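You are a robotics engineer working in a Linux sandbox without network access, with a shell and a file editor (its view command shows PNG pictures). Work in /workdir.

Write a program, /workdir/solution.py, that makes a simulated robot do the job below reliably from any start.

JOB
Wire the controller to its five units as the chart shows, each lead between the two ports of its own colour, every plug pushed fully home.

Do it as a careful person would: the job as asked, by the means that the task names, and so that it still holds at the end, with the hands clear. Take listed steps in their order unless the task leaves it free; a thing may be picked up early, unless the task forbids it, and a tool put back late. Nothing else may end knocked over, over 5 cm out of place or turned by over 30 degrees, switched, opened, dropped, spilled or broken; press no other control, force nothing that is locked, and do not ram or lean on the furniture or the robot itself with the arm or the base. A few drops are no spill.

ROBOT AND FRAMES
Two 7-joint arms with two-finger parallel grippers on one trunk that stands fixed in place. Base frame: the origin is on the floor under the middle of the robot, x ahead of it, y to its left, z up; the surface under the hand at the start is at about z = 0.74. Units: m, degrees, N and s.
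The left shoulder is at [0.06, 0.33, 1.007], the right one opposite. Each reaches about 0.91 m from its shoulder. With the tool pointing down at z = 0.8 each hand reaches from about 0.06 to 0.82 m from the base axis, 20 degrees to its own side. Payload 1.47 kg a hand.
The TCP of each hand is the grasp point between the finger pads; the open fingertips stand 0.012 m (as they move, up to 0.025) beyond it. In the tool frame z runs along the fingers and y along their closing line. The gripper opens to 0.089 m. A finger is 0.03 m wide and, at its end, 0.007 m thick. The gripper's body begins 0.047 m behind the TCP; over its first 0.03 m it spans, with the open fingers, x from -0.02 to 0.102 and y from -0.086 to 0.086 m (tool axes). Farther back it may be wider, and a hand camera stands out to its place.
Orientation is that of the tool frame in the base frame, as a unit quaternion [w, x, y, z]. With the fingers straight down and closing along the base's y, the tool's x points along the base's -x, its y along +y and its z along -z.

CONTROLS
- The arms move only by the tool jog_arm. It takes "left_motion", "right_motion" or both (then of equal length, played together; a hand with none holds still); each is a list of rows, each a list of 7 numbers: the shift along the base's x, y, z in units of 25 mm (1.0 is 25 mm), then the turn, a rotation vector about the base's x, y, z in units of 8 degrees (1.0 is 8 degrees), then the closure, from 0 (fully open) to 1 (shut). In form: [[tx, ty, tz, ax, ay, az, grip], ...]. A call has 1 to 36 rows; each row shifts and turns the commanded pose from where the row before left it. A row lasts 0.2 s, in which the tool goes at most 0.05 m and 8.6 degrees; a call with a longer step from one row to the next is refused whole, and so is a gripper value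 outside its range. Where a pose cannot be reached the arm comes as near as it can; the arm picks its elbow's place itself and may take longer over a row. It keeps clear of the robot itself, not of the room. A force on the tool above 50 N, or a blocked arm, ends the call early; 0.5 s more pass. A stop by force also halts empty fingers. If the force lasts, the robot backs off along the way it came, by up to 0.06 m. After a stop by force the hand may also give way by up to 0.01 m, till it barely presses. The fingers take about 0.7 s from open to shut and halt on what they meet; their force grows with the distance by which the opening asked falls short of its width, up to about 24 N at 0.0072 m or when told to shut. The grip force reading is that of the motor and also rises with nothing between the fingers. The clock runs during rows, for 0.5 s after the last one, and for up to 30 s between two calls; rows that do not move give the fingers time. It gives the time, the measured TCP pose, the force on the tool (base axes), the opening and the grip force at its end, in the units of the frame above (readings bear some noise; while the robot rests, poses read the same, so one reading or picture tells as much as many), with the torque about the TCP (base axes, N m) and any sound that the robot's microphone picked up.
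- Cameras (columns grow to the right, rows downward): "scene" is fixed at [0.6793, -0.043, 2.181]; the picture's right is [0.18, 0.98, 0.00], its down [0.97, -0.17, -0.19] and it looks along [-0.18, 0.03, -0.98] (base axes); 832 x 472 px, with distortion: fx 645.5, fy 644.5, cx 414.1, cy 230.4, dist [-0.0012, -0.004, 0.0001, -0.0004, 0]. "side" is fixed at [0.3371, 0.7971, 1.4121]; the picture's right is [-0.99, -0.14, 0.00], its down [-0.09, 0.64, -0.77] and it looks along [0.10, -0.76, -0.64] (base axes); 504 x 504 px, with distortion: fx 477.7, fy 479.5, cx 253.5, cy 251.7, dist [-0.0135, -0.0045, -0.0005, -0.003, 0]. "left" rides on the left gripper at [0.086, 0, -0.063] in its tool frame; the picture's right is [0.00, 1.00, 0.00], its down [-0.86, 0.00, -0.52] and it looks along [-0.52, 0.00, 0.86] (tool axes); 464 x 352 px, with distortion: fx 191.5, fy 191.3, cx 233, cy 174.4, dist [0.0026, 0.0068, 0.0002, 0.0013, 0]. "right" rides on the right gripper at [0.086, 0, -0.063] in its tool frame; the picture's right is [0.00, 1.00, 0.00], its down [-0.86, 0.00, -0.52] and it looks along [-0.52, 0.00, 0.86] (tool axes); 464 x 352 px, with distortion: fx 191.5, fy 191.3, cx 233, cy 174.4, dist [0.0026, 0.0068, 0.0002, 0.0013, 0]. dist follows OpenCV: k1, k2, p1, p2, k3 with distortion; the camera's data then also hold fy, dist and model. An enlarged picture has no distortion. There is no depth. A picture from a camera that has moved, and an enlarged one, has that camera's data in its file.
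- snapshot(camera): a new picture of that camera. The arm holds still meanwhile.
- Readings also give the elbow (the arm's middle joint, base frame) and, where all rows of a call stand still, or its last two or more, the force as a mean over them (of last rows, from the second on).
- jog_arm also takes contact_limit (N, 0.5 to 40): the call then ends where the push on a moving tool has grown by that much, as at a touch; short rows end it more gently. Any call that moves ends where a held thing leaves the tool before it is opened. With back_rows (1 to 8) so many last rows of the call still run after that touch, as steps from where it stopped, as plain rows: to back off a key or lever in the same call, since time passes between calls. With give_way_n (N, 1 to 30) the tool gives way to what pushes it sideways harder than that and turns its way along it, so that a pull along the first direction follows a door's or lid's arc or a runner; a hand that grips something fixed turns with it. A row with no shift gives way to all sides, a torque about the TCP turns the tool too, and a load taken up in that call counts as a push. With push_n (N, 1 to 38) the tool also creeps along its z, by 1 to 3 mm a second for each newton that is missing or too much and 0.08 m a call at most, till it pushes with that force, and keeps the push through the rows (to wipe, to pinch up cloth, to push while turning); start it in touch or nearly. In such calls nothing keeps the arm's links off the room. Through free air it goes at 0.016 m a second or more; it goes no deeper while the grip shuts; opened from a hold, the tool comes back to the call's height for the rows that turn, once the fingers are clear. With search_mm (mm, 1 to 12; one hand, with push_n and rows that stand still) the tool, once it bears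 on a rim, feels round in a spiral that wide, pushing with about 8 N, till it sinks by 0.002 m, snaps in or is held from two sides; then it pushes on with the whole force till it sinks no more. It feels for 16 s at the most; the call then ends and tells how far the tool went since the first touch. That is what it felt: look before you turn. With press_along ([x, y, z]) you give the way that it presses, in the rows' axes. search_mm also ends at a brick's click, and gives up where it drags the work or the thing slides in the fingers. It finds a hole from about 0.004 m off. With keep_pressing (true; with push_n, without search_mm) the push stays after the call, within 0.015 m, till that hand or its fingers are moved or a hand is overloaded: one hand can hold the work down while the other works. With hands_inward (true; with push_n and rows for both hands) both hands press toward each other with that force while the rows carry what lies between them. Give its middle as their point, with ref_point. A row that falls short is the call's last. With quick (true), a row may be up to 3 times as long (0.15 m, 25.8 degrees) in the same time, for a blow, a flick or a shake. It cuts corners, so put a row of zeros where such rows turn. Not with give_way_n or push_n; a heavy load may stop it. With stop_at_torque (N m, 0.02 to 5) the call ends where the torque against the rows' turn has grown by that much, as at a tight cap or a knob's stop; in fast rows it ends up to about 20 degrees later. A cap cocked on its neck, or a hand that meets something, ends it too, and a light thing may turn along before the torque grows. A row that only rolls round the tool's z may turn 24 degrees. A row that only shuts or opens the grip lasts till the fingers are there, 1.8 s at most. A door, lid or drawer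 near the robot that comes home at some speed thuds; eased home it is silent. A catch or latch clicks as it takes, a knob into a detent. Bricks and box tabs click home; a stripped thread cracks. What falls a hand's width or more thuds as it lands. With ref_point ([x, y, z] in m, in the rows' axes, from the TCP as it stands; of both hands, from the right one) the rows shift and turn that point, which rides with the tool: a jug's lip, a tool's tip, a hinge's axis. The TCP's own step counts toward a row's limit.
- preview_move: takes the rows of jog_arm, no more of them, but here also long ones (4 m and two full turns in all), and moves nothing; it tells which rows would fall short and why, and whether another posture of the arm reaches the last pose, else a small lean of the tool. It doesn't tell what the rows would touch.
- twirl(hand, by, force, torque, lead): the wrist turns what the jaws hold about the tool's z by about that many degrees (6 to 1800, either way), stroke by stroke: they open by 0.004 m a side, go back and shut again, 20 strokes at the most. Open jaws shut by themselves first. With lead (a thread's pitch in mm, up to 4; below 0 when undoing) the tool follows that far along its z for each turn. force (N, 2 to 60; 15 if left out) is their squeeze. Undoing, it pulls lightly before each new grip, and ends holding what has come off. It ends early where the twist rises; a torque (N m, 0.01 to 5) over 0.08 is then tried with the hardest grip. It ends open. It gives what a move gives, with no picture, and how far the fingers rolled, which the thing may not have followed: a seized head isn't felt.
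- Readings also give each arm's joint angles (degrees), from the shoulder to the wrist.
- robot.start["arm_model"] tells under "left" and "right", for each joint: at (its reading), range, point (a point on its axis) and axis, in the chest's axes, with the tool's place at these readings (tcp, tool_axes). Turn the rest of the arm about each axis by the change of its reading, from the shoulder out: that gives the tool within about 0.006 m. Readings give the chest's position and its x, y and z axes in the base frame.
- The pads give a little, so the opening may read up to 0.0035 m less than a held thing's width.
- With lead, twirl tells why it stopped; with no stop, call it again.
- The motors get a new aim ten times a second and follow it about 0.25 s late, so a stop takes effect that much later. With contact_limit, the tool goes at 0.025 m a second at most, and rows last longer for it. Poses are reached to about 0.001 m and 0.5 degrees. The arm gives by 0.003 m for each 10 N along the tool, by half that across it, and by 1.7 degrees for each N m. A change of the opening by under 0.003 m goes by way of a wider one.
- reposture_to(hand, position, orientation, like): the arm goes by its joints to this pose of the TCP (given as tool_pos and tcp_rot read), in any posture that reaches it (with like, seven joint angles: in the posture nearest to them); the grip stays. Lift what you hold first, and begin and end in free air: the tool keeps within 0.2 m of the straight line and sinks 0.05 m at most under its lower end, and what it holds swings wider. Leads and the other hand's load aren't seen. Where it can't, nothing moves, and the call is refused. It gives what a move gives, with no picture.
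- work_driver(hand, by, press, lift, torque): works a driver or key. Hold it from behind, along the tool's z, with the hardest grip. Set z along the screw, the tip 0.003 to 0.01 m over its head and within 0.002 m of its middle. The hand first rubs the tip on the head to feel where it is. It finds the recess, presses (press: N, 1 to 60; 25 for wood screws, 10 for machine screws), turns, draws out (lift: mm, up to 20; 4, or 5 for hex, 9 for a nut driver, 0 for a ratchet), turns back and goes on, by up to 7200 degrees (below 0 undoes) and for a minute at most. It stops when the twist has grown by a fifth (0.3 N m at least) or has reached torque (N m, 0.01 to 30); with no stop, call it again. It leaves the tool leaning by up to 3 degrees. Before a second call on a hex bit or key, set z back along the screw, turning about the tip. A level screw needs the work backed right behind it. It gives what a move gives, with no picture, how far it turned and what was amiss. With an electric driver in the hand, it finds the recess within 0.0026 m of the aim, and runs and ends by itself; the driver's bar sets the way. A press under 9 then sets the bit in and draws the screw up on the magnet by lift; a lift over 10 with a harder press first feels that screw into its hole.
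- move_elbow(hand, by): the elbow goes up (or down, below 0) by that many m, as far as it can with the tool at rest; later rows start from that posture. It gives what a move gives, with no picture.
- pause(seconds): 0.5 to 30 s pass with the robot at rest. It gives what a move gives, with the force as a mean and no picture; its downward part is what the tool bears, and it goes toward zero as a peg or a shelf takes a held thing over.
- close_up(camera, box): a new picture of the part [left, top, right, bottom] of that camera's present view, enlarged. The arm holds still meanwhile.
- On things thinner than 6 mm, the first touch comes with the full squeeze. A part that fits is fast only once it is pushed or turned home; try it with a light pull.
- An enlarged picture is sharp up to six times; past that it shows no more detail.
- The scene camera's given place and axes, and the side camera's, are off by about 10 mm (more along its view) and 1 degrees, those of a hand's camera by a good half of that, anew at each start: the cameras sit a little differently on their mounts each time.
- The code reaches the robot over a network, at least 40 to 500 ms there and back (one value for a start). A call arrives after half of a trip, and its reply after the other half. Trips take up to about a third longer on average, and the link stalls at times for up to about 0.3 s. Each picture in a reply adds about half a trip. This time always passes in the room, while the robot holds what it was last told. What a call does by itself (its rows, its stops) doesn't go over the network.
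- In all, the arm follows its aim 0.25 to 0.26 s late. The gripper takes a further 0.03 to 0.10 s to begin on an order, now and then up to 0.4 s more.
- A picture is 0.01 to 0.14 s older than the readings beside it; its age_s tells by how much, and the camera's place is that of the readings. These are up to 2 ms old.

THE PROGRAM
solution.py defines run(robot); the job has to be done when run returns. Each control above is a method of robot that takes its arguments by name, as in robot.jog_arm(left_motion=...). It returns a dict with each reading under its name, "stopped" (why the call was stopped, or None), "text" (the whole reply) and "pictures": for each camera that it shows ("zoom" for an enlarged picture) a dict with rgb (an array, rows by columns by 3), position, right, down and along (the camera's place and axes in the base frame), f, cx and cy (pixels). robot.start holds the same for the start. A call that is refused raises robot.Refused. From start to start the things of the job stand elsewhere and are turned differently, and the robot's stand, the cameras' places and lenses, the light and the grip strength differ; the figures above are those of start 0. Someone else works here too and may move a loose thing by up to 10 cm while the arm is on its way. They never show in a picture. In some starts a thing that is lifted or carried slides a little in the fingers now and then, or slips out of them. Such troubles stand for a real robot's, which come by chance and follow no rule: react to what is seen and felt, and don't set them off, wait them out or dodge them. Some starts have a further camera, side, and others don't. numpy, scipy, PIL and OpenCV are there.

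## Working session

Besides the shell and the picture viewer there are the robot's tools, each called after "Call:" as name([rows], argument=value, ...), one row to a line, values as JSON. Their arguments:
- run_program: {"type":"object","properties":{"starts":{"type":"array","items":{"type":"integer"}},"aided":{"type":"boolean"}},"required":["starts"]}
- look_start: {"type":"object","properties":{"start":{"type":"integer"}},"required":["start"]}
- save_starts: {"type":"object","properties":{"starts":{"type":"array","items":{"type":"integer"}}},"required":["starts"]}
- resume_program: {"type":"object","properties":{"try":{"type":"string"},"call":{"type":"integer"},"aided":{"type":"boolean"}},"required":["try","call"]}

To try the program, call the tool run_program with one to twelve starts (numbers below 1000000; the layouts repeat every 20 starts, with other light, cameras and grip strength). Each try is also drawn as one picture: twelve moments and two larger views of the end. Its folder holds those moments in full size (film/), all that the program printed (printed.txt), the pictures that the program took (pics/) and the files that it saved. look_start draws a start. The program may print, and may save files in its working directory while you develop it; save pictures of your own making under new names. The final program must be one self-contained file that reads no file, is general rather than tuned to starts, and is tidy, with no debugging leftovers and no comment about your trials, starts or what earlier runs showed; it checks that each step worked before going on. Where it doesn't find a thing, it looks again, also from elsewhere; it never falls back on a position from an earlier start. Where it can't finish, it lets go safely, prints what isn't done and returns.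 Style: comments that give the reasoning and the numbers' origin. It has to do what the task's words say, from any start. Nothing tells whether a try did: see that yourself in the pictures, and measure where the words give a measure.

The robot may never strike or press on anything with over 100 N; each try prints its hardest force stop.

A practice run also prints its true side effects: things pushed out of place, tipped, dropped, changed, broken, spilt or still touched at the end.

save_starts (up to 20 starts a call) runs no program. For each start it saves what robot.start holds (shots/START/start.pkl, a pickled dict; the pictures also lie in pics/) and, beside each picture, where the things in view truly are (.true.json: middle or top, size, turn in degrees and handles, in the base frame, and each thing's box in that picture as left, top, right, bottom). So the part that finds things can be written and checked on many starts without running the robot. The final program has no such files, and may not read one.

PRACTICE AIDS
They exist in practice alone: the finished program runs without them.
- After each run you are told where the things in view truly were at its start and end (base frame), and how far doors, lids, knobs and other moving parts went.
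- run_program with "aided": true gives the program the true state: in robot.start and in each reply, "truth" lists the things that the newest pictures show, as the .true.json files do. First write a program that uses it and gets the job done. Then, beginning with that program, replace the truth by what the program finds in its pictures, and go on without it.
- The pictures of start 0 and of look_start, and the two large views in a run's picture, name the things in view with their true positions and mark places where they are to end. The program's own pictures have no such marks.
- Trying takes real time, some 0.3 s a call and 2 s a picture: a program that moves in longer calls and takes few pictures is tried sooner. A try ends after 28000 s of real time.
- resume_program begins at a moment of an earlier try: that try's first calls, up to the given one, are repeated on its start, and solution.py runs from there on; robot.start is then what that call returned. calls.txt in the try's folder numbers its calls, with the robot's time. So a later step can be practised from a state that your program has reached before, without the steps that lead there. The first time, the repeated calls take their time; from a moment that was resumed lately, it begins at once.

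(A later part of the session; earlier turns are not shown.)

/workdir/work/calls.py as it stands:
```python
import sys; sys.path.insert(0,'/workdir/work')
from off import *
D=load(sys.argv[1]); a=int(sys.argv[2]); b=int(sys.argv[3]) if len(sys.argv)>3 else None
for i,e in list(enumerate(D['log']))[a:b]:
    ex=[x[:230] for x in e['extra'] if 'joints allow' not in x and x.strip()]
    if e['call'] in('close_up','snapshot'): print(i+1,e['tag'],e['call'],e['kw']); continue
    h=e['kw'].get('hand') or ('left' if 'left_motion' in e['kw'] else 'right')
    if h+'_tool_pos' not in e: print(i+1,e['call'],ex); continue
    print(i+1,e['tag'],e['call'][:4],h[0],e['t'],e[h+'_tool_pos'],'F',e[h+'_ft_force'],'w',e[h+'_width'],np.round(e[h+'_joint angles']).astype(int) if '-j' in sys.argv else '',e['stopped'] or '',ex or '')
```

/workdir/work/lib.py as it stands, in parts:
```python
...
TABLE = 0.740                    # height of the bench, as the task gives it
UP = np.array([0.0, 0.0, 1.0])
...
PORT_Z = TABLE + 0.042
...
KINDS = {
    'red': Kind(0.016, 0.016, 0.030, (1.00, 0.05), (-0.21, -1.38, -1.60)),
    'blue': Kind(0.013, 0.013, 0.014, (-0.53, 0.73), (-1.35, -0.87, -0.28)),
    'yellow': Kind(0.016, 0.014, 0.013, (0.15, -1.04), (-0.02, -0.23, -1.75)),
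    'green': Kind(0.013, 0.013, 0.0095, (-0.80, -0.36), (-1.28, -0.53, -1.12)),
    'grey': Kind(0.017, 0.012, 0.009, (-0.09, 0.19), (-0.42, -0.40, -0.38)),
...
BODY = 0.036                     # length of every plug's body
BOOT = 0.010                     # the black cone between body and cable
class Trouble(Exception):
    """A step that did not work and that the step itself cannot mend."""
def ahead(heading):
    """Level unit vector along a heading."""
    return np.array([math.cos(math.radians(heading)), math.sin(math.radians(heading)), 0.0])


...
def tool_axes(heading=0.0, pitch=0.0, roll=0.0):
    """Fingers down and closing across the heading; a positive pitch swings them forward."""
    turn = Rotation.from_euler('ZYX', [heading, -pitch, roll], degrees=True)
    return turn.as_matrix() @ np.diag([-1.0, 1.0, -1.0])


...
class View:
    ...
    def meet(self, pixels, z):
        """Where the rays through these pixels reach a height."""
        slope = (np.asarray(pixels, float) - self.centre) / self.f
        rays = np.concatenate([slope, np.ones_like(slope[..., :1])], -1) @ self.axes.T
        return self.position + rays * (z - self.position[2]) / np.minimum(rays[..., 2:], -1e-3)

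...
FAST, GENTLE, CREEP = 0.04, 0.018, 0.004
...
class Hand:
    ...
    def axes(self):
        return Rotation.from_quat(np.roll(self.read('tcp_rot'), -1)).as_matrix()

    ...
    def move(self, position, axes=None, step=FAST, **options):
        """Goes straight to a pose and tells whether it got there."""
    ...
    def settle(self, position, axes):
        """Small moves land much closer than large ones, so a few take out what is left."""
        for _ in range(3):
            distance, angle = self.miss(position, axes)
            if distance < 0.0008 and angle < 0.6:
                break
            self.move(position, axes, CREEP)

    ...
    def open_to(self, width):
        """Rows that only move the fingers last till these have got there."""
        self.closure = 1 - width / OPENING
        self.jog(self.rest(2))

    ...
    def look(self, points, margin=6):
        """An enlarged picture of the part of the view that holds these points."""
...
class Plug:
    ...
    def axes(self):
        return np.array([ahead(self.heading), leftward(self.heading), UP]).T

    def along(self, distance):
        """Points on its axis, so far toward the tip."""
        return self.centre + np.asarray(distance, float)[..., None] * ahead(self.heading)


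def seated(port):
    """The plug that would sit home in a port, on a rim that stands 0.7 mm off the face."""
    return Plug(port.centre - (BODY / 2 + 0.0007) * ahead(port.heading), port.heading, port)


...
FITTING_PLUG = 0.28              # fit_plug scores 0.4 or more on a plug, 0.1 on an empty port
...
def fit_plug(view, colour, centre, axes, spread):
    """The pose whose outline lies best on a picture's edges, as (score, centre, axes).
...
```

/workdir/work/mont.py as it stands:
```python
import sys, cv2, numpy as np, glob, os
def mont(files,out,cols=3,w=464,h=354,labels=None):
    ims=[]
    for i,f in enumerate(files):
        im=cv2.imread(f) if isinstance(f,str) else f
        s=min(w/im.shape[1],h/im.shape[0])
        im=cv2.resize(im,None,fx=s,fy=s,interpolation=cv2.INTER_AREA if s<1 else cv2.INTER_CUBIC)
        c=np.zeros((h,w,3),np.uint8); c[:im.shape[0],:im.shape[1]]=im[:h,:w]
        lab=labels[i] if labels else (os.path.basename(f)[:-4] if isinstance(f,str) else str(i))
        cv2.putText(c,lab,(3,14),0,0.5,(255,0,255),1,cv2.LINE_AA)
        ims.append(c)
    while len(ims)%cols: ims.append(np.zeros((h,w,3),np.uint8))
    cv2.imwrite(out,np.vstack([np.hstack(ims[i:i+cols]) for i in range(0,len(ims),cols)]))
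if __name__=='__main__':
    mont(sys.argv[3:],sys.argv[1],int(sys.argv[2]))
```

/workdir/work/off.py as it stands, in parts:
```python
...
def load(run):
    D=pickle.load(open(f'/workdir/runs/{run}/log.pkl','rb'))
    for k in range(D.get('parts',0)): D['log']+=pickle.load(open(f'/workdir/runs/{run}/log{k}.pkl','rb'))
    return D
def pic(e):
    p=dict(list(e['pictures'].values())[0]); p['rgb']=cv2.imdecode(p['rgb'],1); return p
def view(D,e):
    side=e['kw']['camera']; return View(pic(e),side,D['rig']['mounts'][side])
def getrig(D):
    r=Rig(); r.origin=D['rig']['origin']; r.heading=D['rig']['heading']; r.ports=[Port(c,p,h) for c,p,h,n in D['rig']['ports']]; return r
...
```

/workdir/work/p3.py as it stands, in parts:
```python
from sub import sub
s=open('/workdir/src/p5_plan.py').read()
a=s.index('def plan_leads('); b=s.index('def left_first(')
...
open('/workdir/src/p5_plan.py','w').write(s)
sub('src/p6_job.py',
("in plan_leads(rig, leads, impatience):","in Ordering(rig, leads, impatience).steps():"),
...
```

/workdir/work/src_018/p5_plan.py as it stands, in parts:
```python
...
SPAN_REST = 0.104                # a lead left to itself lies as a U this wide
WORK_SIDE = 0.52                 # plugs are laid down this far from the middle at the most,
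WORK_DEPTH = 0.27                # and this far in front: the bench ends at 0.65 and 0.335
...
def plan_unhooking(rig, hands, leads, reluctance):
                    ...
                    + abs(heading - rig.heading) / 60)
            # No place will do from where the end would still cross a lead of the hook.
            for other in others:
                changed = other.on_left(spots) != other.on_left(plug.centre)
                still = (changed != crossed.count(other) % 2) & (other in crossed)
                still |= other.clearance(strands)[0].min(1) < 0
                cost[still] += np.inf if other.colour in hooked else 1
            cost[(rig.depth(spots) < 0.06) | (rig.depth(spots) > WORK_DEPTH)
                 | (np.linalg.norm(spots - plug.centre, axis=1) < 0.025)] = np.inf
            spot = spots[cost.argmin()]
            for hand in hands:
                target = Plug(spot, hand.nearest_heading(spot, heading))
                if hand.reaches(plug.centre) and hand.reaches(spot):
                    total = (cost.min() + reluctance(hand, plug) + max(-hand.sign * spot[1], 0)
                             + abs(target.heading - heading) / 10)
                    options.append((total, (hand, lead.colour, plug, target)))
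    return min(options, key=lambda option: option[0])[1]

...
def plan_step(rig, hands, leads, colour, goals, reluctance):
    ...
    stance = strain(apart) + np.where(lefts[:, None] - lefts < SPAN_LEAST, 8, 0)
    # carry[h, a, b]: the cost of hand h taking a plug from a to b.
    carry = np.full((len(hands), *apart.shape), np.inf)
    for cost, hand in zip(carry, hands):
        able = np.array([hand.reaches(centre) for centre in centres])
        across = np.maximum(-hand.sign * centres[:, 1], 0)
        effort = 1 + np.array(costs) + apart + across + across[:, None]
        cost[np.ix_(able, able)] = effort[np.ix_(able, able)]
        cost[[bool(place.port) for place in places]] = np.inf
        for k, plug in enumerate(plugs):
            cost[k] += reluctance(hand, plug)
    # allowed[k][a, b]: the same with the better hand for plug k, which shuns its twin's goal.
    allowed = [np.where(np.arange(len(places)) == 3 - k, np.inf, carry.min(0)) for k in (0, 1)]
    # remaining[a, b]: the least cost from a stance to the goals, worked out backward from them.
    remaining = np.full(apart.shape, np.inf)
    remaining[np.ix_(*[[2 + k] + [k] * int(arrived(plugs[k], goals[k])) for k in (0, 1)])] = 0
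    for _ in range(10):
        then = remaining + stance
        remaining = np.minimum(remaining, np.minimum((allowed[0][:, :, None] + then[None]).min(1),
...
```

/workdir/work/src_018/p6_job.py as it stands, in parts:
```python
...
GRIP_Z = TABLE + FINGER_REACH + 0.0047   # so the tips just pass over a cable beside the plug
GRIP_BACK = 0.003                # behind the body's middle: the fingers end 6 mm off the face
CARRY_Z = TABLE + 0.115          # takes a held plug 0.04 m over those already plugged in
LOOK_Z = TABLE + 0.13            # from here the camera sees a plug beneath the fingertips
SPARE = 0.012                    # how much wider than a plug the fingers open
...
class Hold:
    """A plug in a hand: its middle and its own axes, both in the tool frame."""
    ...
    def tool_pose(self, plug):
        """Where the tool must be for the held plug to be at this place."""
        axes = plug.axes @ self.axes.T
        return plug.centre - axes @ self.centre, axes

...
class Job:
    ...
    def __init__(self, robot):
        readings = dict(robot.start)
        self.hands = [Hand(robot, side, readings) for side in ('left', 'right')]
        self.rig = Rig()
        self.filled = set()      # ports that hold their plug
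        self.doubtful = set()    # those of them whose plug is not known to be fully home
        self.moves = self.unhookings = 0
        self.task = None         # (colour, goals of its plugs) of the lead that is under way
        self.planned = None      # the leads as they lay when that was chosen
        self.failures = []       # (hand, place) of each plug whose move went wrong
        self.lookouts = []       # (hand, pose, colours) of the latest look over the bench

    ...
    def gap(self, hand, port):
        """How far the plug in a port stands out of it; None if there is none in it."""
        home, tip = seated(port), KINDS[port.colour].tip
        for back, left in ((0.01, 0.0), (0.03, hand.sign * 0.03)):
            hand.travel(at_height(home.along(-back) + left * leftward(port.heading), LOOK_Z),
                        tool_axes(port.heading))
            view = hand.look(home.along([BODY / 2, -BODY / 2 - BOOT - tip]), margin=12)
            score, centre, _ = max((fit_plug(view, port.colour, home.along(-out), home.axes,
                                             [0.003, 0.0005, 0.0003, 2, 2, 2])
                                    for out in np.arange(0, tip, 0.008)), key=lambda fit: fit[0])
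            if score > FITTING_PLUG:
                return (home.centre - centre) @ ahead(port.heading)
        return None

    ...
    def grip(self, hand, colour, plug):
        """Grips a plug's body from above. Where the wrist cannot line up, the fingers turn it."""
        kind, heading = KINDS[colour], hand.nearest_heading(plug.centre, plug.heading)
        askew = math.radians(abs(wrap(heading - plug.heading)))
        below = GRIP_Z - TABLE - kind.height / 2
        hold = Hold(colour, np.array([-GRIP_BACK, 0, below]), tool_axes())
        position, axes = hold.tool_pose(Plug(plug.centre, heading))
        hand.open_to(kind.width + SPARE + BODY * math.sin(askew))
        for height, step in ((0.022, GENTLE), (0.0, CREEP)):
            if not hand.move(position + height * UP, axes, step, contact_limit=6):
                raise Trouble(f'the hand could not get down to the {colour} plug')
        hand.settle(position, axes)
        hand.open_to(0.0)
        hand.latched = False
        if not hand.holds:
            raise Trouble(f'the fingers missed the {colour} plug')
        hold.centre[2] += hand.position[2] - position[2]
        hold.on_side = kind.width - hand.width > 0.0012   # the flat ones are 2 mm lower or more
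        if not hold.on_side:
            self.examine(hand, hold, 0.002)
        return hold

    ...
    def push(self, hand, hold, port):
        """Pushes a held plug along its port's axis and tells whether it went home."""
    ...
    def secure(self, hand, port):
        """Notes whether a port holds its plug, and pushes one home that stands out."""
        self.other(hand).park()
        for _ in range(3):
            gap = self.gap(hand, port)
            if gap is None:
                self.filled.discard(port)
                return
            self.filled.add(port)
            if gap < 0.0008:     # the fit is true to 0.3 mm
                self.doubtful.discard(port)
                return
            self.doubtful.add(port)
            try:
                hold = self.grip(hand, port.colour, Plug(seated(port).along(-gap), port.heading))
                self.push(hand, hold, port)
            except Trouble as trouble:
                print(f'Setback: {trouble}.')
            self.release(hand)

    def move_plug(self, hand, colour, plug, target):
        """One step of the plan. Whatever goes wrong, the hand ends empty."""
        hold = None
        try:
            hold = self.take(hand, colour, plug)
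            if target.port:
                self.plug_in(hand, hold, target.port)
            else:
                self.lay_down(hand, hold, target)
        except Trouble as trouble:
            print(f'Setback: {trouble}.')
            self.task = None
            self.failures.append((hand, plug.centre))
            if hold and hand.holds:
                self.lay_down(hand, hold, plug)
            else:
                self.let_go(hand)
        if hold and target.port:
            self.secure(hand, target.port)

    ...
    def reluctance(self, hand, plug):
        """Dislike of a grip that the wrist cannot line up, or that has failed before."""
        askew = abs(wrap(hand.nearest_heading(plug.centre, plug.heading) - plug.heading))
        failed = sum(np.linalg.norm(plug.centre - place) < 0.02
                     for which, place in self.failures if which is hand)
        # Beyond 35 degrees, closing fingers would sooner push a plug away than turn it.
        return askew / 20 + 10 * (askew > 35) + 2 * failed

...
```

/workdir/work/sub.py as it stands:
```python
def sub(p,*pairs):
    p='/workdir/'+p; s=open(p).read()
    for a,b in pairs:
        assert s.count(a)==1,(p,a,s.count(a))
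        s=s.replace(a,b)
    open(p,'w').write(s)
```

View /workdir/work/m.png

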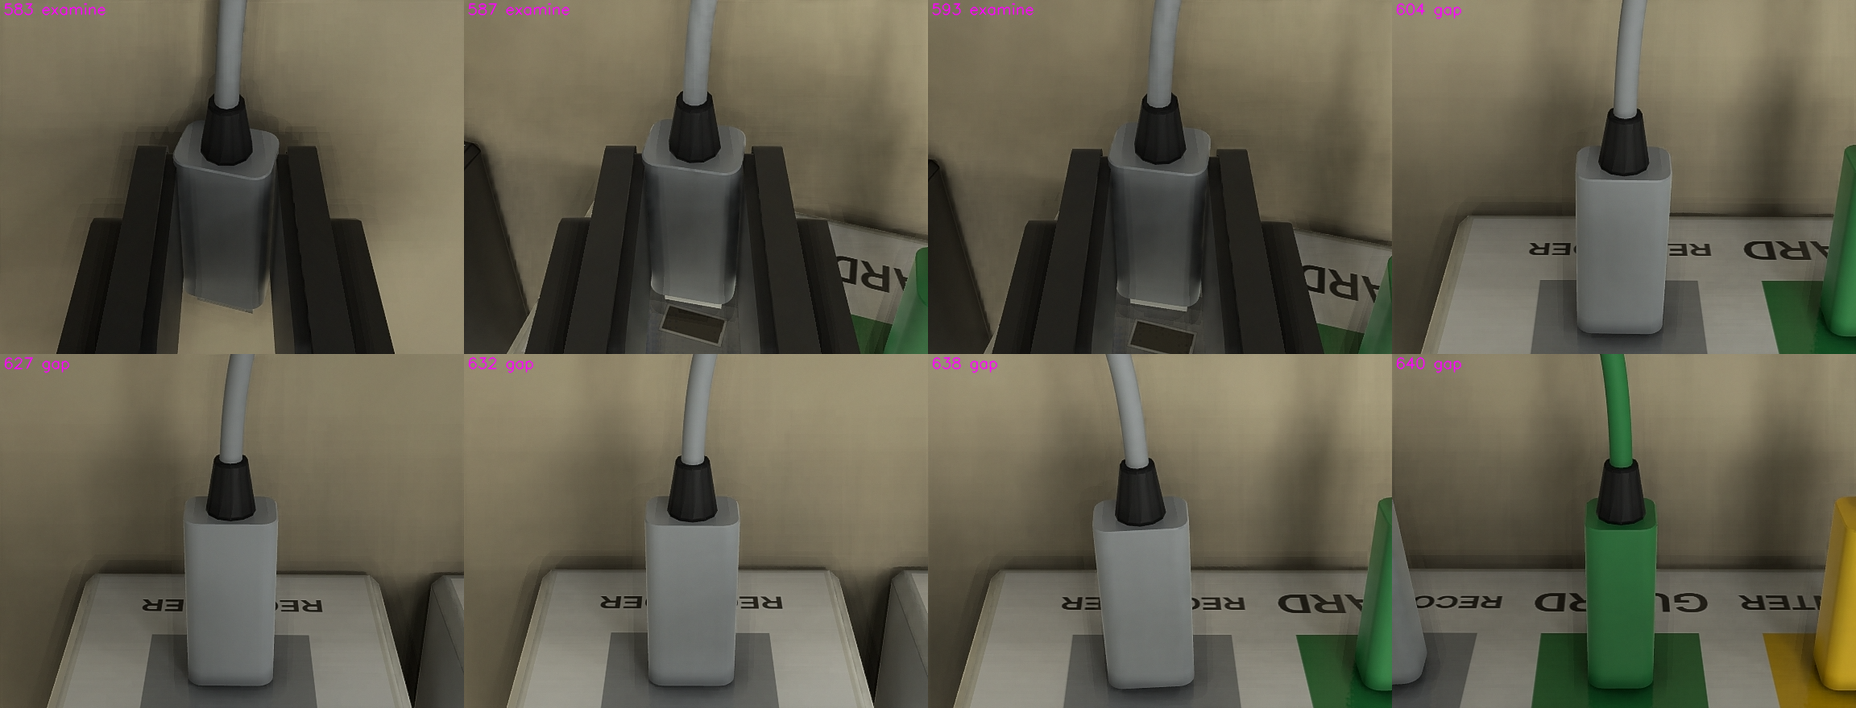

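```bash
cd /workdir/work; cat > t_cock.py <<'E'
from off import *
rows=[]
for run in sys.argv[1:]:
    run=os.path.basename(run); D=load(run); L=D['log']; rig=getrig(D)
    for i,e in enumerate(L):
        if e['tag']=='gap' and e['call']=='close_up':
            v=view(D,e); c=v.meet(v.size/2,PORT_Z); port=min(rig.ports,key=lambda p:np.linalg.norm(seated(p).along(-0.01)-c)); home=seated(port)
            tr=[t for t in e['truth'] if t['name']==port.colour+' plug' and np.linalg.norm(np.array(t['centre'])-home.centre)<0.02]
            if not tr: continue
            out=[]
            for sp in ([0.003,0.0005,0.0003,2,2,2],[0.003,0.001,0.001,2,3,3]):
                s,ce,ax=fit_plug(v,port.colour,home.centre,home.axes,sp)
                r=Rotation.from_matrix(home.axes.T@ax).as_rotvec(degrees=True); d=(ce-home.centre)@home.axes*1e3
                out+=[s,*d,*r]
            rows.append((run,i+1,port.colour,tr[0]['yaw']+90,tr[0]['tilt'],out))
pickle.dump(rows,open('/tmp/cock.pkl','wb'))
A=np.array([r[5] for r in rows]); odd=np.array([abs(r[3])>0.6 or r[4]!=90 for r in rows])
np.set_printoptions(precision=2)
for c in KINDS:
    m=np.array([r[2]==c for r in rows])&~odd; print(c,m.sum()); print(np.percentile(A[m],[0,50,100],axis=0))
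for r,o in zip(rows,odd):
    if o: print(r[:5],np.array(r[5]))
E
timeout 550 python3 t_cock.py ../runs/018_start{45,46,52,54,51,59} ../runs/017_start{22,23,33}; grep -B6 -A3 "^\[611" ../runs/014_start31/dev.txt | cut -c1-160
```

```text
red 29
[[ 0.41 -0.33 -0.45 -0.23 -1.1  -2.27 -0.73  0.41 -0.03 -0.46 -1.01 -1.12 -2.43 -0.68]
 [ 0.47  0.11  0.07 -0.13  0.08 -0.78  0.02  0.48  0.49  0.06 -0.65 -0.01 -1.09  0.02]
 [ 0.54  0.59  0.52  0.03  0.56 -0.31  0.42  0.54  0.96  0.54  0.17  0.9  -0.51  0.44]]
blue 26
[[ 0.43 -0.19 -0.36 -0.19 -1.05 -1.03 -0.37  0.43  0.09 -0.37 -0.97 -1.22 -1.28 -0.36]
 [ 0.49  0.12  0.12 -0.12  0.22 -0.59 -0.01  0.49  0.53  0.12 -0.61  0.17 -0.86  0.  ]
 [ 0.55  0.44  0.39 -0.07  1.16 -0.07  0.37  0.55  0.77  0.39 -0.36  1.37 -0.38  0.38]]
yellow 20
[[ 0.51 -0.42 -0.45 -0.18 -0.41 -1.03 -0.39  0.51 -0.33 -0.46 -0.77 -0.47 -1.12 -0.41]
 [ 0.56 -0.01  0.05 -0.05  0.27 -0.67  0.02  0.56  0.05  0.05 -0.26  0.28 -0.82  0.01]
 [ 0.66  0.39  0.76  0.07  0.97 -0.16  0.45  0.66  0.6   0.78  0.34  1.02 -0.26  0.46]]
green 30
[[ 0.44 -0.36 -0.41 -0.21 -0.8  -1.27 -0.54  0.45 -0.19 -0.4  -0.94 -0.89 -1.7  -0.55]
 [ 0.51  0.1  -0.02 -0.13  0.28 -0.57 -0.09  0.51  0.44 -0.   -0.68  0.27 -0.95 -0.09]
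 [ 0.58  0.5   0.35  0.02  1.22  0.07  0.59  0.58  0.86  0.35 -0.29  1.24 -0.41  0.6 ]]
grey 30
[[ 0.36 -0.29 -0.75 -0.16 -0.69 -3.29 -0.36  0.37 -0.48 -0.77 -0.7  -0.67 -3.28 -0.4 ]
 [ 0.42  0.17  0.12  0.01  0.02 -0.91 -0.03  0.43  0.17  0.13  0.05  0.13 -1.12 -0.  ]
 [ 0.53  0.81  0.52  0.26  0.94 -0.24  0.21  0.53  1.15  0.48  1.23  1.03 -0.18  0.28]]
('018_start45', 161, 'green', 0.0, 89) [ 0.5   0.22 -0.41 -0.09 -0.68  0.05  0.42  0.5   0.44 -0.41 -0.48 -0.63 -0.14  0.42]
('018_start45', 268, 'yellow', 0.0, 89) [ 0.55  0.03 -0.13 -0.12  0.16 -0.05 -0.17  0.55  0.22 -0.11 -0.42  0.18 -0.23 -0.17]
('018_start45', 291, 'yellow', 0.0, 89) [ 0.55  0.08  0.29 -0.07 -0.28 -0.2  -0.04  0.56  0.24  0.29 -0.33 -0.23 -0.37 -0.03]
('018_start45', 555, 'blue', 0.0, 91) [ 0.52 -0.24 -0.09 -0.15  0.59 -0.96 -0.27  0.52  0.14 -0.07 -0.76  0.73 -1.36 -0.29]
('018_start45', 565, 'yellow', 0.0, 89) [ 0.55  0.24  0.26  0.01  0.08 -0.36 -0.04  0.55  0.22  0.26  0.03  0.08 -0.35 -0.04]
('018_start45', 578, 'blue', 0.0, 91) [ 0.48  0.19  0.06 -0.18  0.42 -1.16 -0.28  0.49  0.74  0.1  -0.99  0.61 -1.62 -0.27]
('018_start46', 408, 'yellow', 0.0, 88) [ 0.57  0.36  0.29  0.04 -0.11  0.52 -0.27  0.57  0.28  0.29  0.15  0.03  0.6  -0.26]
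('018_start46', 460, 'red', 0.0, 91) [ 0.46 -0.2   0.3  -0.21 -0.04 -1.2  -0.25  0.47  0.24  0.32 -0.9   0.15 -1.72 -0.23]
('018_start46', 560, 'yellow', 0.0, 88) [ 0.56  0.23  0.31  0.06  0.18  0.58 -0.24  0.56  0.05  0.32  0.31  0.22  0.75 -0.24]
('018_start46', 571, 'red', 0.0, 91) [ 0.48 -0.12  0.35 -0.2  -0.07 -1.39 -0.29  0.48  0.38  0.37 -0.94  0.25 -1.87 -0.26]
('018_start52', 121, 'red', 0.0, 91) [ 0.52 -0.11  0.35 -0.23 -0.02 -1.31 -0.24  0.52  0.3   0.34 -1.   -0.04 -1.63 -0.2 ]
('018_start52', 236, 'blue', 0.0, 89) [ 0.52  0.15  0.08 -0.1  -0.09 -0.26 -0.2   0.52  0.37  0.08 -0.44 -0.09 -0.5  -0.21]
('018_start52', 478, 'yellow', 0.0, 89) [ 0.59  0.27  0.13  0.07  0.3  -0.13  0.03  0.59  0.12  0.14  0.3   0.53  0.02  0.06]
('018_start52', 571, 'green', 0.0, 89) [ 0.51  0.23  0.01 -0.09  0.23 -0.31 -0.17  0.51  0.44  0.01 -0.43  0.26 -0.53 -0.17]
('018_start52', 604, 'grey', -1.0, 86) [ 0.46  0.12  0.36  0.16  0.17  2.01 -0.62  0.46 -0.29  0.36  0.73  0.12  2.37 -0.63]
('018_start52', 627, 'grey', 0.0, 89) [ 0.45 -0.2   0.13  0.07  0.22  0.15 -0.08  0.45 -0.39  0.14  0.38  0.12  0.38 -0.13]
('018_start52', 632, 'grey', 0.0, 89) [ 0.4   0.12  0.13  0.03  1.08 -0.13 -0.13  0.41 -0.01  0.13  0.23  0.85  0.   -0.16]
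('018_start52', 638, 'grey', 3.0, 88) [ 0.44 -0.26 -0.99  0.32 -0.52  0.91  3.18  0.46 -0.83 -1.    1.14 -0.41  1.41  3.18]
('018_start54', 241, 'grey', 0.0, 89) [ 0.42  0.13 -0.28 -0.09  0.14 -0.77  0.18  0.42  0.34 -0.29 -0.44  0.07 -1.    0.18]
('018_start54', 490, 'yellow', 0.0, 88) [ 0.52  0.26  0.19  0.01 -0.23  0.58 -0.08  0.52  0.23  0.19  0.06 -0.24  0.63 -0.09]
('018_start54', 626, 'blue', 0.0, 89) [ 0.51 -0.19  0.22 -0.1   0.42 -0.31 -0.08  0.51  0.1   0.23 -0.53  0.53 -0.62 -0.07]
('018_start54', 650, 'blue', 0.0, 89) [ 0.49  0.03  0.27 -0.1   0.64 -0.54 -0.3   0.49  0.28  0.27 -0.52  0.64 -0.74 -0.29]
('018_start54', 659, 'yellow', 0.0, 89) [ 0.52  0.13 -0.12  0.06 -0.25  0.3  -0.02  0.52 -0.02 -0.11  0.29 -0.2   0.44 -0.02]
('018_start54', 668, 'blue', 0.0, 89) [ 0.48  0.05 -0.01 -0.1   0.64 -0.44 -0.34  0.48  0.36 -0.01 -0.53  0.56 -0.67 -0.36]
('018_start51', 163, 'red', 0.0, 91) [ 0.41  0.05 -0.11 -0.16  0.28 -1.11 -0.34  0.41  0.57 -0.07 -0.98  0.34 -1.69 -0.36]
('018_start51', 259, 'blue', 0.0, 89) [ 0.49  0.61 -0.25  0.02 -1.74 -1.05  0.43  0.49  0.57 -0.24  0.52 -1.49 -2.02  0.46]
('018_start51', 469, 'yellow', 0.0, 89) [ 0.49  0.4  -0.38 -0.03  0.74 -0.01 -0.22  0.49  0.5  -0.39 -0.18  0.6  -0.12 -0.25]
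('018_start51', 494, 'yellow', 0.0, 89) [ 0.54 -0.18 -0.14  0.01  0.39 -0.29  0.16  0.54 -0.19 -0.14  0.03  0.41 -0.32  0.15]
('018_start51', 520, 'green', 0.0, 89) [ 0.51  0.07 -0.23 -0.09 -0.52 -0.11  0.34  0.51  0.26 -0.22 -0.44 -0.28 -0.15  0.35]
('018_start51', 543, 'green', 0.0, 87) [ 0.46  0.38 -0.13  0.02  0.05  1.52  0.08  0.47  0.33 -0.14  0.73 -0.4   0.26  0.08]
('018_start51', 552, 'yellow', 0.0, 89) [ 0.54 -0.13  0.26  0.07  0.7  -0.84 -0.03  0.54 -0.23  0.27  0.39  0.77 -1.12 -0.  ]
('018_start51', 556, 'green', 0.0, 87) [ 0.46  0.55 -0.09  0.05 -0.55  0.96  0.03  0.46  0.4  -0.08  0.28 -0.46  1.02  0.04]
('018_start59', 400, 'yellow', 0.0, 89) [ 0.59  0.03  0.46 -0.02 -0.3   0.24  0.13  0.59  0.08  0.47 -0.1  -0.21  0.18  0.15]
('018_start59', 571, 'yellow', 0.0, 89) [ 0.59  0.33  0.71  0.09 -0.43 -0.09 -0.38  0.6   0.19  0.71  0.32 -0.3   0.05 -0.34]
('017_start22', 267, 'grey', 0.0, 89) [ 0.39  0.16 -0.06 -0.09  0.16 -1.3  -0.18  0.39  0.6   0.01 -0.8   0.3  -1.74 -0.07]
('017_start22', 457, 'blue', -1.0, 90) [ 0.46 -0.02  0.14 -0.11  0.03 -0.75 -0.6   0.46  0.31  0.16 -0.65 -0.11 -1.18 -0.63]
('017_start22', 482, 'blue', 1.0, 90) [ 0.49  0.15 -0.06 -0.04 -0.22 -0.62  0.54  0.49  0.27 -0.07 -0.24 -0.24 -0.75  0.55]
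('017_start22', 502, 'blue', 1.0, 90) [ 0.49  0.09 -0.05 -0.1  -0.2  -0.53  0.55  0.49  0.33 -0.07 -0.46 -0.45 -0.79  0.52]
('017_start23', 261, 'red', 0.0, 91) [ 0.48  0.14 -0.26 -0.15  0.12 -1.34  0.3   0.48  0.52 -0.26 -0.75  0.13 -1.79  0.33]
('017_start23', 561, 'yellow', 0.0, 88) [ 0.54  0.35 -0.01  0.11  0.02  0.93 -0.01  0.54  0.04 -0.01  0.54 -0.19  1.21 -0.02]
('017_start23', 688, 'yellow', 0.0, 89) [ 0.58 -0.18 -0.23  0.02  0.03  0.39  0.23  0.58 -0.25 -0.24  0.12 -0.01  0.44  0.24]
('017_start33', 315, 'red', 1.0, 90) [ 0.44  0.07 -0.03 -0.12 -0.16 -1.79  0.58  0.45  0.37 -0.03 -0.6  -0.14 -1.93  0.61]
('017_start33', 355, 'red', 0.0, 89) [ 0.46 -0.21 -0.08 -0.09 -0.65 -1.    0.28  0.46 -0.04 -0.08 -0.37 -0.62 -1.07  0.3 ]
('017_start33', 558, 'yellow', 0.0, 89) [ 0.52  0.35 -0.15 -0.    0.08 -0.23 -0.08  0.52  0.37 -0.15 -0.03  0.11 -0.28 -0.08]
('017_start33', 652, 'green', 0.0, 89) [ 0.51  0.19  0.02 -0.09  0.81 -0.55  0.14  0.52  0.48  0.02 -0.5   0.75 -0.77  0.14]
[595 t=1115.8] GAP grey -0.1 0.47
[597 t=1118.5] GAP green 0.22 0.54
[599 t=1121.3] GAP yellow 0.32 0.62
[601 t=1124.0] GAP blue 0.05 0.54
[604 t=1131.6] GAP red 0.88 0.5
[609 t=1141.5] HOLD red [-3.6 -0.  21.2] [ 0.2 -0.5] 0.0159 [0.49 0.49]
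[611 t=1146.6] PUSHED red True [-0.2  0.3  0.2] [-1.9  0.3  2.3] [None, None]
[614 t=1149.6] GAP red -0.01 0.47
[616 t=1153.5] GAP blue -0.29 0.48
[618 t=1156.3] GAP red 0.15 0.5
```

```bash
cd /workdir/work; python3 - <<'E'
from off import *
rows=pickle.load(open('/tmp/cock.pkl','rb'))
o=[]
for r in rows:
    k=KINDS[r[2]]; v=r[5]
    g=-v[1]+abs(np.radians(v[6]))*k.width*500+abs(np.radians(v[5]))*k.height*500
    g2=-v[1]+abs(np.radians(v[6]))*k.width*500+max(np.radians(v[5])+0.012,0)*k.height*500
    o.append((round(g,2),round(g2,2),round(-v[1],2),r[:5]))
for x in sorted(o,reverse=True)[:10]: print(x)
print(len(o))
E
grep -B12 -A1 "TROUBLE in plug_in" ../runs/018_start50/dev.txt ../runs/018_start46/dev.txt -h| grep -E "HOLD|TROUB|STEP" | cut -c1-150; grep -B3 -A6 "TROUBLE in grip" ../runs/018_start59/dev.txt | cut -c1-200
```

```text
(np.float64(0.83), np.float64(0.9), np.float64(0.26), ('018_start52', 638, 'grey', 3.0, 88))
(np.float64(0.57), np.float64(0.25), np.float64(0.23), ('017_start33', 739, 'red', 0.0, 90))
(np.float64(0.52), np.float64(0.43), np.float64(0.42), ('017_start22', 336, 'yellow', 0.0, 90))
(np.float64(0.52), np.float64(0.36), np.float64(0.33), ('018_start51', 567, 'red', 0.0, 90))
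(np.float64(0.49), np.float64(0.39), np.float64(0.38), ('018_start54', 463, 'yellow', 0.0, 90))
(np.float64(0.48), np.float64(0.42), np.float64(0.35), ('018_start52', 642, 'yellow', 0.0, 90))
(np.float64(0.46), np.float64(0.33), np.float64(0.3), ('018_start52', 646, 'red', 0.0, 90))
(np.float64(0.43), np.float64(0.33), np.float64(0.31), ('017_start22', 489, 'yellow', 0.0, 90))
(np.float64(0.42), np.float64(0.26), np.float64(0.22), ('017_start33', 743, 'red', 0.0, 90))
(np.float64(0.4), np.float64(0.48), np.float64(0.36), ('018_start59', 569, 'green', 0.0, 90))
180
[113 t=223.9] STEP grey ('right', '(0.055,0.062,9)', '(-0.120,0.080,-20)')
[121 t=255.5] HOLD grey [-3.4 -0.6 24.1] [-0.1  0.4] 0.017 [0.43 0.44]
[132 t=277.7] STEP grey ('left', '(0.148,0.110,27)', '(0.055,0.130,5)')
[143 t=309.4] HOLD grey [ 0.  -0.6 22.9] [-0.1 -0. ] 0.0166 [0.38 0.39]
[154 t=331.2] STEP grey ('right', '(-0.120,0.079,-24)', '(-0.170,0.100,-13)')
[161 t=356.5] HOLD grey [-3.6 -1.1 23.9] [-0.5  0.3] 0.0172 [0.4  0.46]
[172 t=377.3] STEP grey ('right', '(0.052,0.129,18)', '(-0.096,0.019,0P)')
[180 t=403.0] HOLD grey [-3.  -0.8 24.7] [0.4 0.3] 0.017 [0.41 0.44]
[184 t=412.5] HOLD grey [-3.  -1.  27.6] [11.6  0.4] 0.0173 [0.23 0.43]
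[184 t=412.5] TROUBLE in plug_in the grey plug sits too badly in the fingers
[272 t=537.6] STEP yellow ('left', '(0.262,0.130,1)', '(0.067,0.130,-24)')
[281 t=558.0] HOLD yellow [-2.2  0.5 23.5] [-0.1 -0.9] 0.016 [0.54 0.55]
[292 t=576.4] STEP yellow ('left', '(0.357,0.112,36)', '(0.155,0.180,0)')
[301 t=595.4] HOLD yellow [-2.1  0.3 24. ] [-0.1 -0.8] 0.0163 [0.52 0.52]
[312 t=613.9] STEP yellow ('right', '(0.068,0.135,-5)', '(-0.133,0.250,-24)')
[321 t=632.7] HOLD yellow [-2.7  0.6 22.4] [ 0.  -0.5] 0.0159 [0.55 0.55]
[332 t=651.7] STEP yellow ('left', '(0.148,0.180,26)', '(-0.000,0.019,0P)')
[341 t=672.7] HOLD yellow [-2.3  0.3 23. ] [-0.4 -0.4] 0.0161 [0.54 0.54]
[345 t=680.7] HOLD yellow [-2.8  0.2 27.4] [15.7 -0.1] 0.0161 [0.24 0.52]
[345 t=680.7] TROUBLE in plug_in the yellow plug sits too badly in the fingers
[345 t=737.7] GAP yellow -0.23 0.58
[350 t=745.7] SEEN red(0.011,0.206,-22)(0.067,0.164,-25) blue(-0.059,0.268,19)(-0.159,0.272,4) yellow(0.000,0.019,0P)(-0.132,0.252,-47)
[350 t=745.7] STEP yellow ('right', '(-0.132,0.252,-47)', '(-0.215,0.019,-0P)')
[356 t=765.6] TROUBLE in grip the hand could not get down to the yellow plug
[356 t=765.6] TROUBLE in take the hand could not get down to the yellow plug
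[362 t=774.3] SEEN red(0.011,0.206,-22)(0.066,0.164,-24) blue(-0.059,0.268,18)(-0.160,0.271,4) yellow(0.000,0.019,0P)(-0.132,0.252,-47)
[365 t=774.3] COVERS {'red': ['yellow'], 'blue': ['yellow']}
[365 t=774.3] PLAN [('yellow', 'wire'), ('red', 'wire'), ('blue', 'wire')] 0.1
[365 t=774.3] STEP yellow ('left', '(-0.132,0.252,-47)', '(-0.108,0.230,-15)')
[370 t=794.3] TROUBLE in grip the hand could not get down to the yellow plug
[370 t=794.3] TROUBLE in take the hand could not get down to the yellow plug
[376 t=803.8] SEEN red(0.011,0.206,-22)(0.067,0.164,-24) blue(-0.059,0.268,18)(-0.160,0.271,4) yellow(0.000,0.019,0P)(-0.132,0.252,-47)
[379 t=803.8] COVERS {'red': ['yellow'], 'blue': ['yellow']}
[379 t=803.8] PLAN [('yellow', 'wire'), ('red', 'wire'), ('blue', 'wire')] 0.1
[379 t=803.8] STEP yellow ('right', '(-0.132,0.252,-47)', '(-0.215,0.019,-0P)')
[388 t=830.2] HOLD yellow [-1.7  0.  23.4] [-1.4  0. ] 0.0161 [0.54 0.59]
--
[414 t=885.2] HOLD red [-1.3  0.5 22.2] [-0.  -0.3] 0.0161 [0.56 0.56]
[425 t=905.5] SEEN red(0.167,0.130,13)(-0.050,0.194,-31) blue(-0.060,0.268,17)(-0.162,0.271,2)
[425 t=905.5] STEP red ('left', '(-0.050,0.194,-31)', '(0.096,0.019,0P)')
[430 t=920.4] TROUBLE in grip the hand could not get down to the red plug
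[430 t=920.4] TROUBLE in take the hand could not get down to the red plug
[436 t=929.5] SEEN red(0.167,0.130,13)(-0.049,0.194,-32) blue(-0.060,0.269,17)(-0.162,0.271,2)
[436 t=929.5] COVERS {}
[436 t=929.5] PLAN [('red', 'wire'), ('blue', 'wire')] 0.1
[436 t=929.5] STEP red ('right', '(-0.049,0.194,-32)', '(0.042,0.130,0)')
[444 t=951.6] HOLD red [-2.9  0.5 22.3] [ 0.8 -0.8] 0.0162 [0.54 0.56]
```

```bash
cd /workdir/work; python3 calls.py 018_start59 350 358 | cut -c1-330; python3 calls.py 018_start59 365 372 | cut -c1-330;  python3 calls.py 018_start59 425 432 | cut -c1-330; python3 - <<'E'
from off import *
D=load('018_start59'); L=D['log']
for i in (355,369,429): print(L[i]['extra'], L[i]['kw'].get('left_motion',L[i]['kw'].get('right_motion'))[:1], L[i]['left_joint angles'],L[i]['right_joint angles'], L[i]['left_ft_force'],L[i]['right_ft_force'])
ims=[];labs=[]
for i in (348,351,366,426):
    while L[i]['call']!='close_up': i+=1
    ims.append(pic(L[i])['rgb'][...,::-1].copy()); labs.append(f"{i+1} {L[i]['tag']}")
mont(ims,'m.png',4,labels=labs)
E
```

```text
351 take jog_ l 754.8 [0.5005, 0.3424, 1.1001] F [-1.4, -0.1, 0.2] w 0.0888   
352 take jog_ r 757.3 [0.3617, -0.0911, 0.8708] F [0.4, 0.5, 0.3] w 0.0619   
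353 take close_up {'camera': 'right', 'box': [152, 82, 315, 205]}
354 grip jog_ r 759.6 [0.3618, -0.091, 0.8709] F [1.4, 0.1, -0.8] w 0.0278   
355 grip jog_ r 763.7 [0.3615, -0.0902, 0.7913] F [0.2, -0.4, -0.6] w 0.0278   
356 grip jog_ r 765.6 [0.3618, -0.0899, 0.7778] F [-0.4, 0.1, 1.0] w 0.0278  stopped in row 6 (right hand): the force on the tool changed by as much as was asked; the commanded pose now lies on the row's line, as far along as the tool got ["stopped in row 6 (right hand): the force on the tool changed by as much as was asked; the
357 release jog_ r 767.8 [0.3609, -0.0892, 0.8704] F [-0.1, 0.5, 0.0] w 0.0278   
358 look_over jog_ r 770.6 [0.5002, -0.2615, 1.0987] F [-1.2, 0.0, -0.6] w 0.0887   
366 take jog_ l 785.9 [0.3619, -0.0914, 0.8686] F [0.2, -0.1, -0.5] w 0.0619   
367 take close_up {'camera': 'left', 'box': [150, 83, 314, 207]}
368 grip jog_ l 788.2 [0.3621, -0.0914, 0.8688] F [-0.4, -0.3, 0.3] w 0.0277   
369 grip jog_ l 792.2 [0.3616, -0.0901, 0.7938] F [-1.5, -0.2, -0.4] w 0.0277   
370 grip jog_ l 794.3 [0.362, -0.0908, 0.7776] F [0.5, 0.2, 0.4] w 0.0277  stopped in row 6 (left hand): the force on the tool changed by as much as was asked; the commanded pose now lies on the row's line, as far along as the tool got ["stopped in row 6 (left hand): the force on the tool changed by as much as was asked; the com
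371 release jog_ l 796.5 [0.3616, -0.0905, 0.8698] F [-0.3, -0.1, -0.8] w 0.0277   
372 look_over jog_ l 800.1 [0.5022, 0.3396, 1.1007] F [-1.0, 0.3, 0.6] w 0.0889   
426 take jog_ l 911.9 [0.4217, -0.0083, 0.8718] F [-0.6, -0.3, -0.1] w 0.0615   
427 take close_up {'camera': 'left', 'box': [150, 84, 309, 205]}
428 grip jog_ l 914.1 [0.4215, -0.0086, 0.872] F [0.0, 0.3, -1.1] w 0.0277   
429 grip jog_ l 918.3 [0.4198, -0.0083, 0.7916] F [0.3, 0.4, 0.3] w 0.0277   
430 grip jog_ l 920.4 [0.4211, -0.0096, 0.7792] F [0.1, 0.2, 1.2] w 0.0277  stopped in row 7 (left hand): the force on the tool changed by as much as was asked; the commanded pose now lies on the row's line, as far along as the tool got ["stopped in row 7 (left hand): the force on the tool changed by as much as was asked; the co
431 release jog_ l 922.6 [0.4203, -0.0095, 0.8683] F [0.7, 0.6, -0.4] w 0.0277   
432 look_over jog_ l 926.0 [0.5007, 0.3403, 1.0996] F [-0.4, 0.0, -0.3] w 0.0885   
["right joints allow a turn about the tool's z of: [320.0, -70.0]", "stopped in row 6 (right hand): the force on the tool changed by as much as was asked; the commanded pose now lies on the row's line, as far along as the tool got"] [[-9.093870827370232e-05, 0.003476303826658219, -0.1413333333333333, 0.0, 0.0, -0.0011775459174614216, 0.6853932584269662]] [-51.9, 28.0, 71.6, 75.0, -19.9, 116.0, -163.2] [-59.6, -36.7, 101.6, 142.1, 55.7, 45.2, -133.1] [-0.1, -0.4, 0.1] [-0.4, 0.1, 1.0]
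["left joints allow a turn about the tool's z of: [40.0, -360.0]", "stopped in row 6 (left hand): the force on the tool changed by as much as was asked; the commanded pose now lies on the row's line, as far along as the tool got"] [[0.0014044716712916887, 0.000519503359320365, -0.1579999999999996, 0.0009653121799852354, 0.002182881929773816, -0.0013763450578687976, 0.6853932584269662]] [-0.1, 45.4, 60.2, 114.0, -51.3, 52.3, -139.7] [-42.2, 27.3, 69.4, 75.2, -16.2, 113.9, -154.5] [0.5, 0.2, 0.4] [-0.1, -0.6, -0.2]
["left joints allow a turn about the tool's z of: [50.0, -360.0]", "stopped in row 7 (left hand): the force on the tool changed by as much as was asked; the commanded pose now lies on the row's line, as far along as the tool got"] [[-0.0024400297714273953, -0.00029329956096893023, -0.1433333333333331, -0.0022952440507754204, 0.0006543741680027575, -0.0006110797061874284, 0.6853932584269662]] [-17.1, 46.0, 65.4, 119.0, -55.4, 53.1, -131.7] [-45.2, 48.0, 95.9, 72.5, -35.0, 123.1, -138.2] [0.1, 0.2, 1.2] [-0.5, 0.3, 0.4]
```

View /workdir/work/m.png

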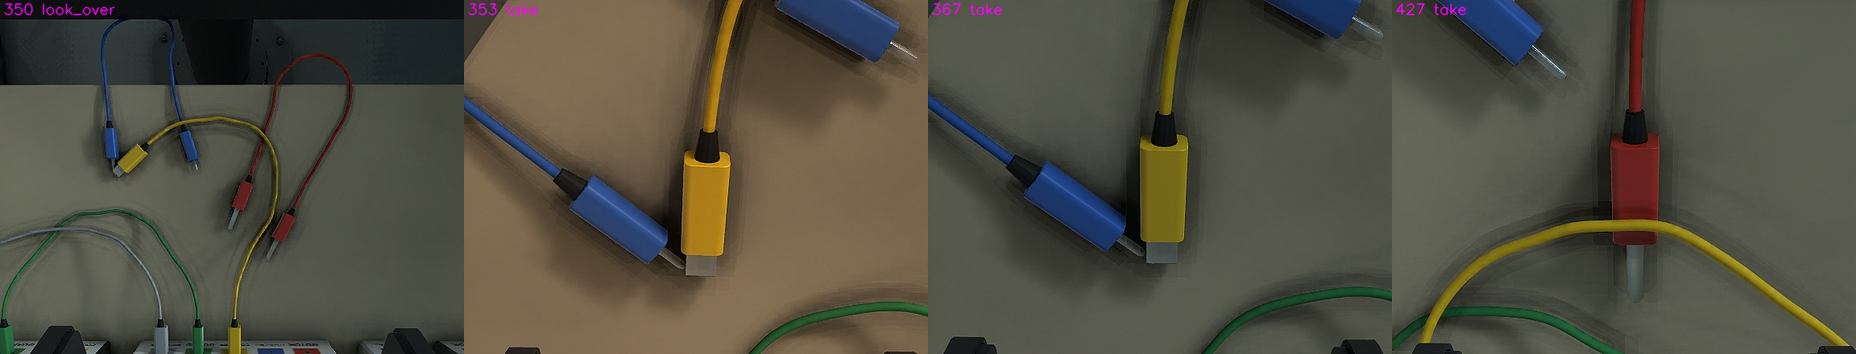

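```bash
cd /workdir/work; python3 - <<'E'
from sub import sub
sub('src/p5_plan.py',
('''        cost[[bool(place.port) for place in places]] = np.inf
''','''        cost[[bool(place.port) for place in places]] = np.inf
        cost[:, 4:][apart[:, 4:] < STRIDE_LEAST] = np.inf
'''),
('''                 | (np.linalg.norm(spots - plug.centre, axis=1) < 0.025)] = np.inf
''','''                 | (np.linalg.norm(spots - plug.centre, axis=1) < STRIDE_LEAST)] = np.inf
'''),
('''WORK_SIDE = 0.52 ''','''STRIDE_LEAST = 0.025             # a shorter move changes nothing
WORK_SIDE = 0.52 '''))
sub('src/p6_job.py',
('''GRIP_BACK = 0.003                # behind the body's middle: the fingers end 6 mm off the face
''','''# How far behind the body's middle it is gripped. With the first the fingers end 6 mm off the
# port's face; the others get them past a thing that lies beside the body's front or back.
GRIP_BACKS = 0.003, 0.012, -0.007
'''),
('''        self.failures = []       # (hand, place) of each plug whose move went wrong
''','''        self.tries = []          # (hand, plug) of each move, and once more if it went wrong
'''),
('''        """How far the plug in a port stands out of it; None if there is none in it."""
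        home, tip = seated(port), KINDS[port.colour].tip
''','''        """The widest gap between a port and the body of its plug; None if it holds none."""
        home, kind = seated(port), KINDS[port.colour]
'''),
('''            view = hand.look(home.along([BODY / 2, -BODY / 2 - BOOT - tip]), margin=12)
            score, centre, _ = max((fit_plug(view, port.colour, home.along(-out), home.axes,
                                             [0.003, 0.0005, 0.0003, 2, 2, 2])
                                    for out in np.arange(0, tip, 0.008)), key=lambda fit: fit[0])
            if score > FITTING_PLUG:
                return (home.centre - centre) @ ahead(port.heading)
''','''            view = hand.look(home.along([BODY / 2, -BODY / 2 - BOOT - kind.tip]), margin=12)
            fits = [fit_plug(view, port.colour, home.along(-out), home.axes,
                             [0.003, 0.0005, 0.0003, 2, 2, 2])
                    for out in np.arange(0, kind.tip, 0.008)]
            score, centre, axes = max(fits, key=lambda fit: fit[0])
            if score > FITTING_PLUG:
                # A plug that is cocked in its port stands off at one corner.
                cocked = abs(ahead(port.heading) @ axes[:, 1:]) @ [kind.width / 2, kind.height / 2]
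                return (home.centre - centre) @ ahead(port.heading) + cocked
'''),
('''        below = GRIP_Z - TABLE - kind.height / 2
        hold = Hold(colour, np.array([-GRIP_BACK, 0, below]), tool_axes())
        position, axes = hold.tool_pose(Plug(plug.centre, heading))
        hand.open_to(kind.width + SPARE + BODY * math.sin(askew))
        for height, step in ((0.022, GENTLE), (0.0, CREEP)):
            if not hand.move(position + height * UP, axes, step, contact_limit=6):
                raise Trouble(f'the hand could not get down to the {colour} plug')
        hand.settle(position, axes)
''','''        hand.open_to(kind.width + SPARE + BODY * math.sin(askew))
        for back in GRIP_BACKS[:2] if plug.port else GRIP_BACKS:
            hold = Hold(colour, np.array([-back, 0, GRIP_Z - TABLE - kind.height / 2]), tool_axes())
            position, axes = hold.tool_pose(Plug(plug.centre, heading))
            if all(hand.move(position + height * UP, axes, step, contact_limit=6)
                   for height, step in ((0.022, GENTLE), (0.0, CREEP))):
                break
            hand.move(hand.position + 0.015 * UP, step=GENTLE)
        else:
            raise Trouble(f'the hand could not get down to the {colour} plug')
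        hand.settle(position, axes)
'''),
('''            if gap < 0.0008:     # the fit is true to 0.3 mm
''','''            if gap < 0.0007:     # twice what the fit is true to
'''),
('''                hold = self.grip(hand, port.colour, Plug(seated(port).along(-gap), port.heading))
                self.push(hand, hold, port)
''','''                plug = Plug(seated(port).along(-gap), port.heading, port)
                self.push(hand, self.grip(hand, port.colour, plug), port)
'''),
('''        hold = None
        try:
''','''        hold = None
        self.tries.append((hand, plug))
        try:
'''),
('''            self.failures.append((hand, plug.centre))
''','''            self.tries.append((hand, plug))
'''),
('''        """Dislike of a grip that the wrist cannot line up, or that has failed before."""
''','''        """Dislike of a grip that the wrist cannot line up, that has failed before, or that
        keeps coming round."""
'''),
('''        failed = sum(np.linalg.norm(plug.centre - place) < 0.02
                     for which, place in self.failures if which is hand)
''','''        tries = sum(np.linalg.norm(plug.centre - old.centre) < 0.02
                    for which, old in self.tries if which is hand)
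'''),
('''10 * (askew > 35) + 2 * failed''','''10 * (askew > 35) + 2 * max(tries - 1, 0)'''))
E
cd ..; python3 work/build.py; awk 'length>100{print FILENAME": "FNR": "length": "$0}' src/*.py; grep -n "GRIP_BACK\b" src/*.py; sed -n '/def grip/,/def carry/p' src/p6_job.py
```

```text
    def grip(self, hand, colour, plug):
        """Grips a plug's body from above. Where the wrist cannot line up, the fingers turn it."""
        kind, heading = KINDS[colour], hand.nearest_heading(plug.centre, plug.heading)
        askew = math.radians(abs(wrap(heading - plug.heading)))
        hand.open_to(kind.width + SPARE + BODY * math.sin(askew))
        for back in GRIP_BACKS[:2] if plug.port else GRIP_BACKS:
            hold = Hold(colour, np.array([-back, 0, GRIP_Z - TABLE - kind.height / 2]), tool_axes())
            position, axes = hold.tool_pose(Plug(plug.centre, heading))
            if all(hand.move(position + height * UP, axes, step, contact_limit=6)
                   for height, step in ((0.022, GENTLE), (0.0, CREEP))):
                break
            hand.move(hand.position + 0.015 * UP, step=GENTLE)
        else:
            raise Trouble(f'the hand could not get down to the {colour} plug')
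        hand.settle(position, axes)
        hand.open_to(0.0)
        hand.latched = False
        if not hand.holds:
            raise Trouble(f'the fingers missed the {colour} plug')
        hold.centre[2] += hand.position[2] - position[2]
        hold.on_side = kind.width - hand.width > 0.0012   # the flat ones are 2 mm lower or more
        if not hold.on_side:
            self.examine(hand, hold, 0.002)
        return hold

    def carry(self, hand, position, axes):
```

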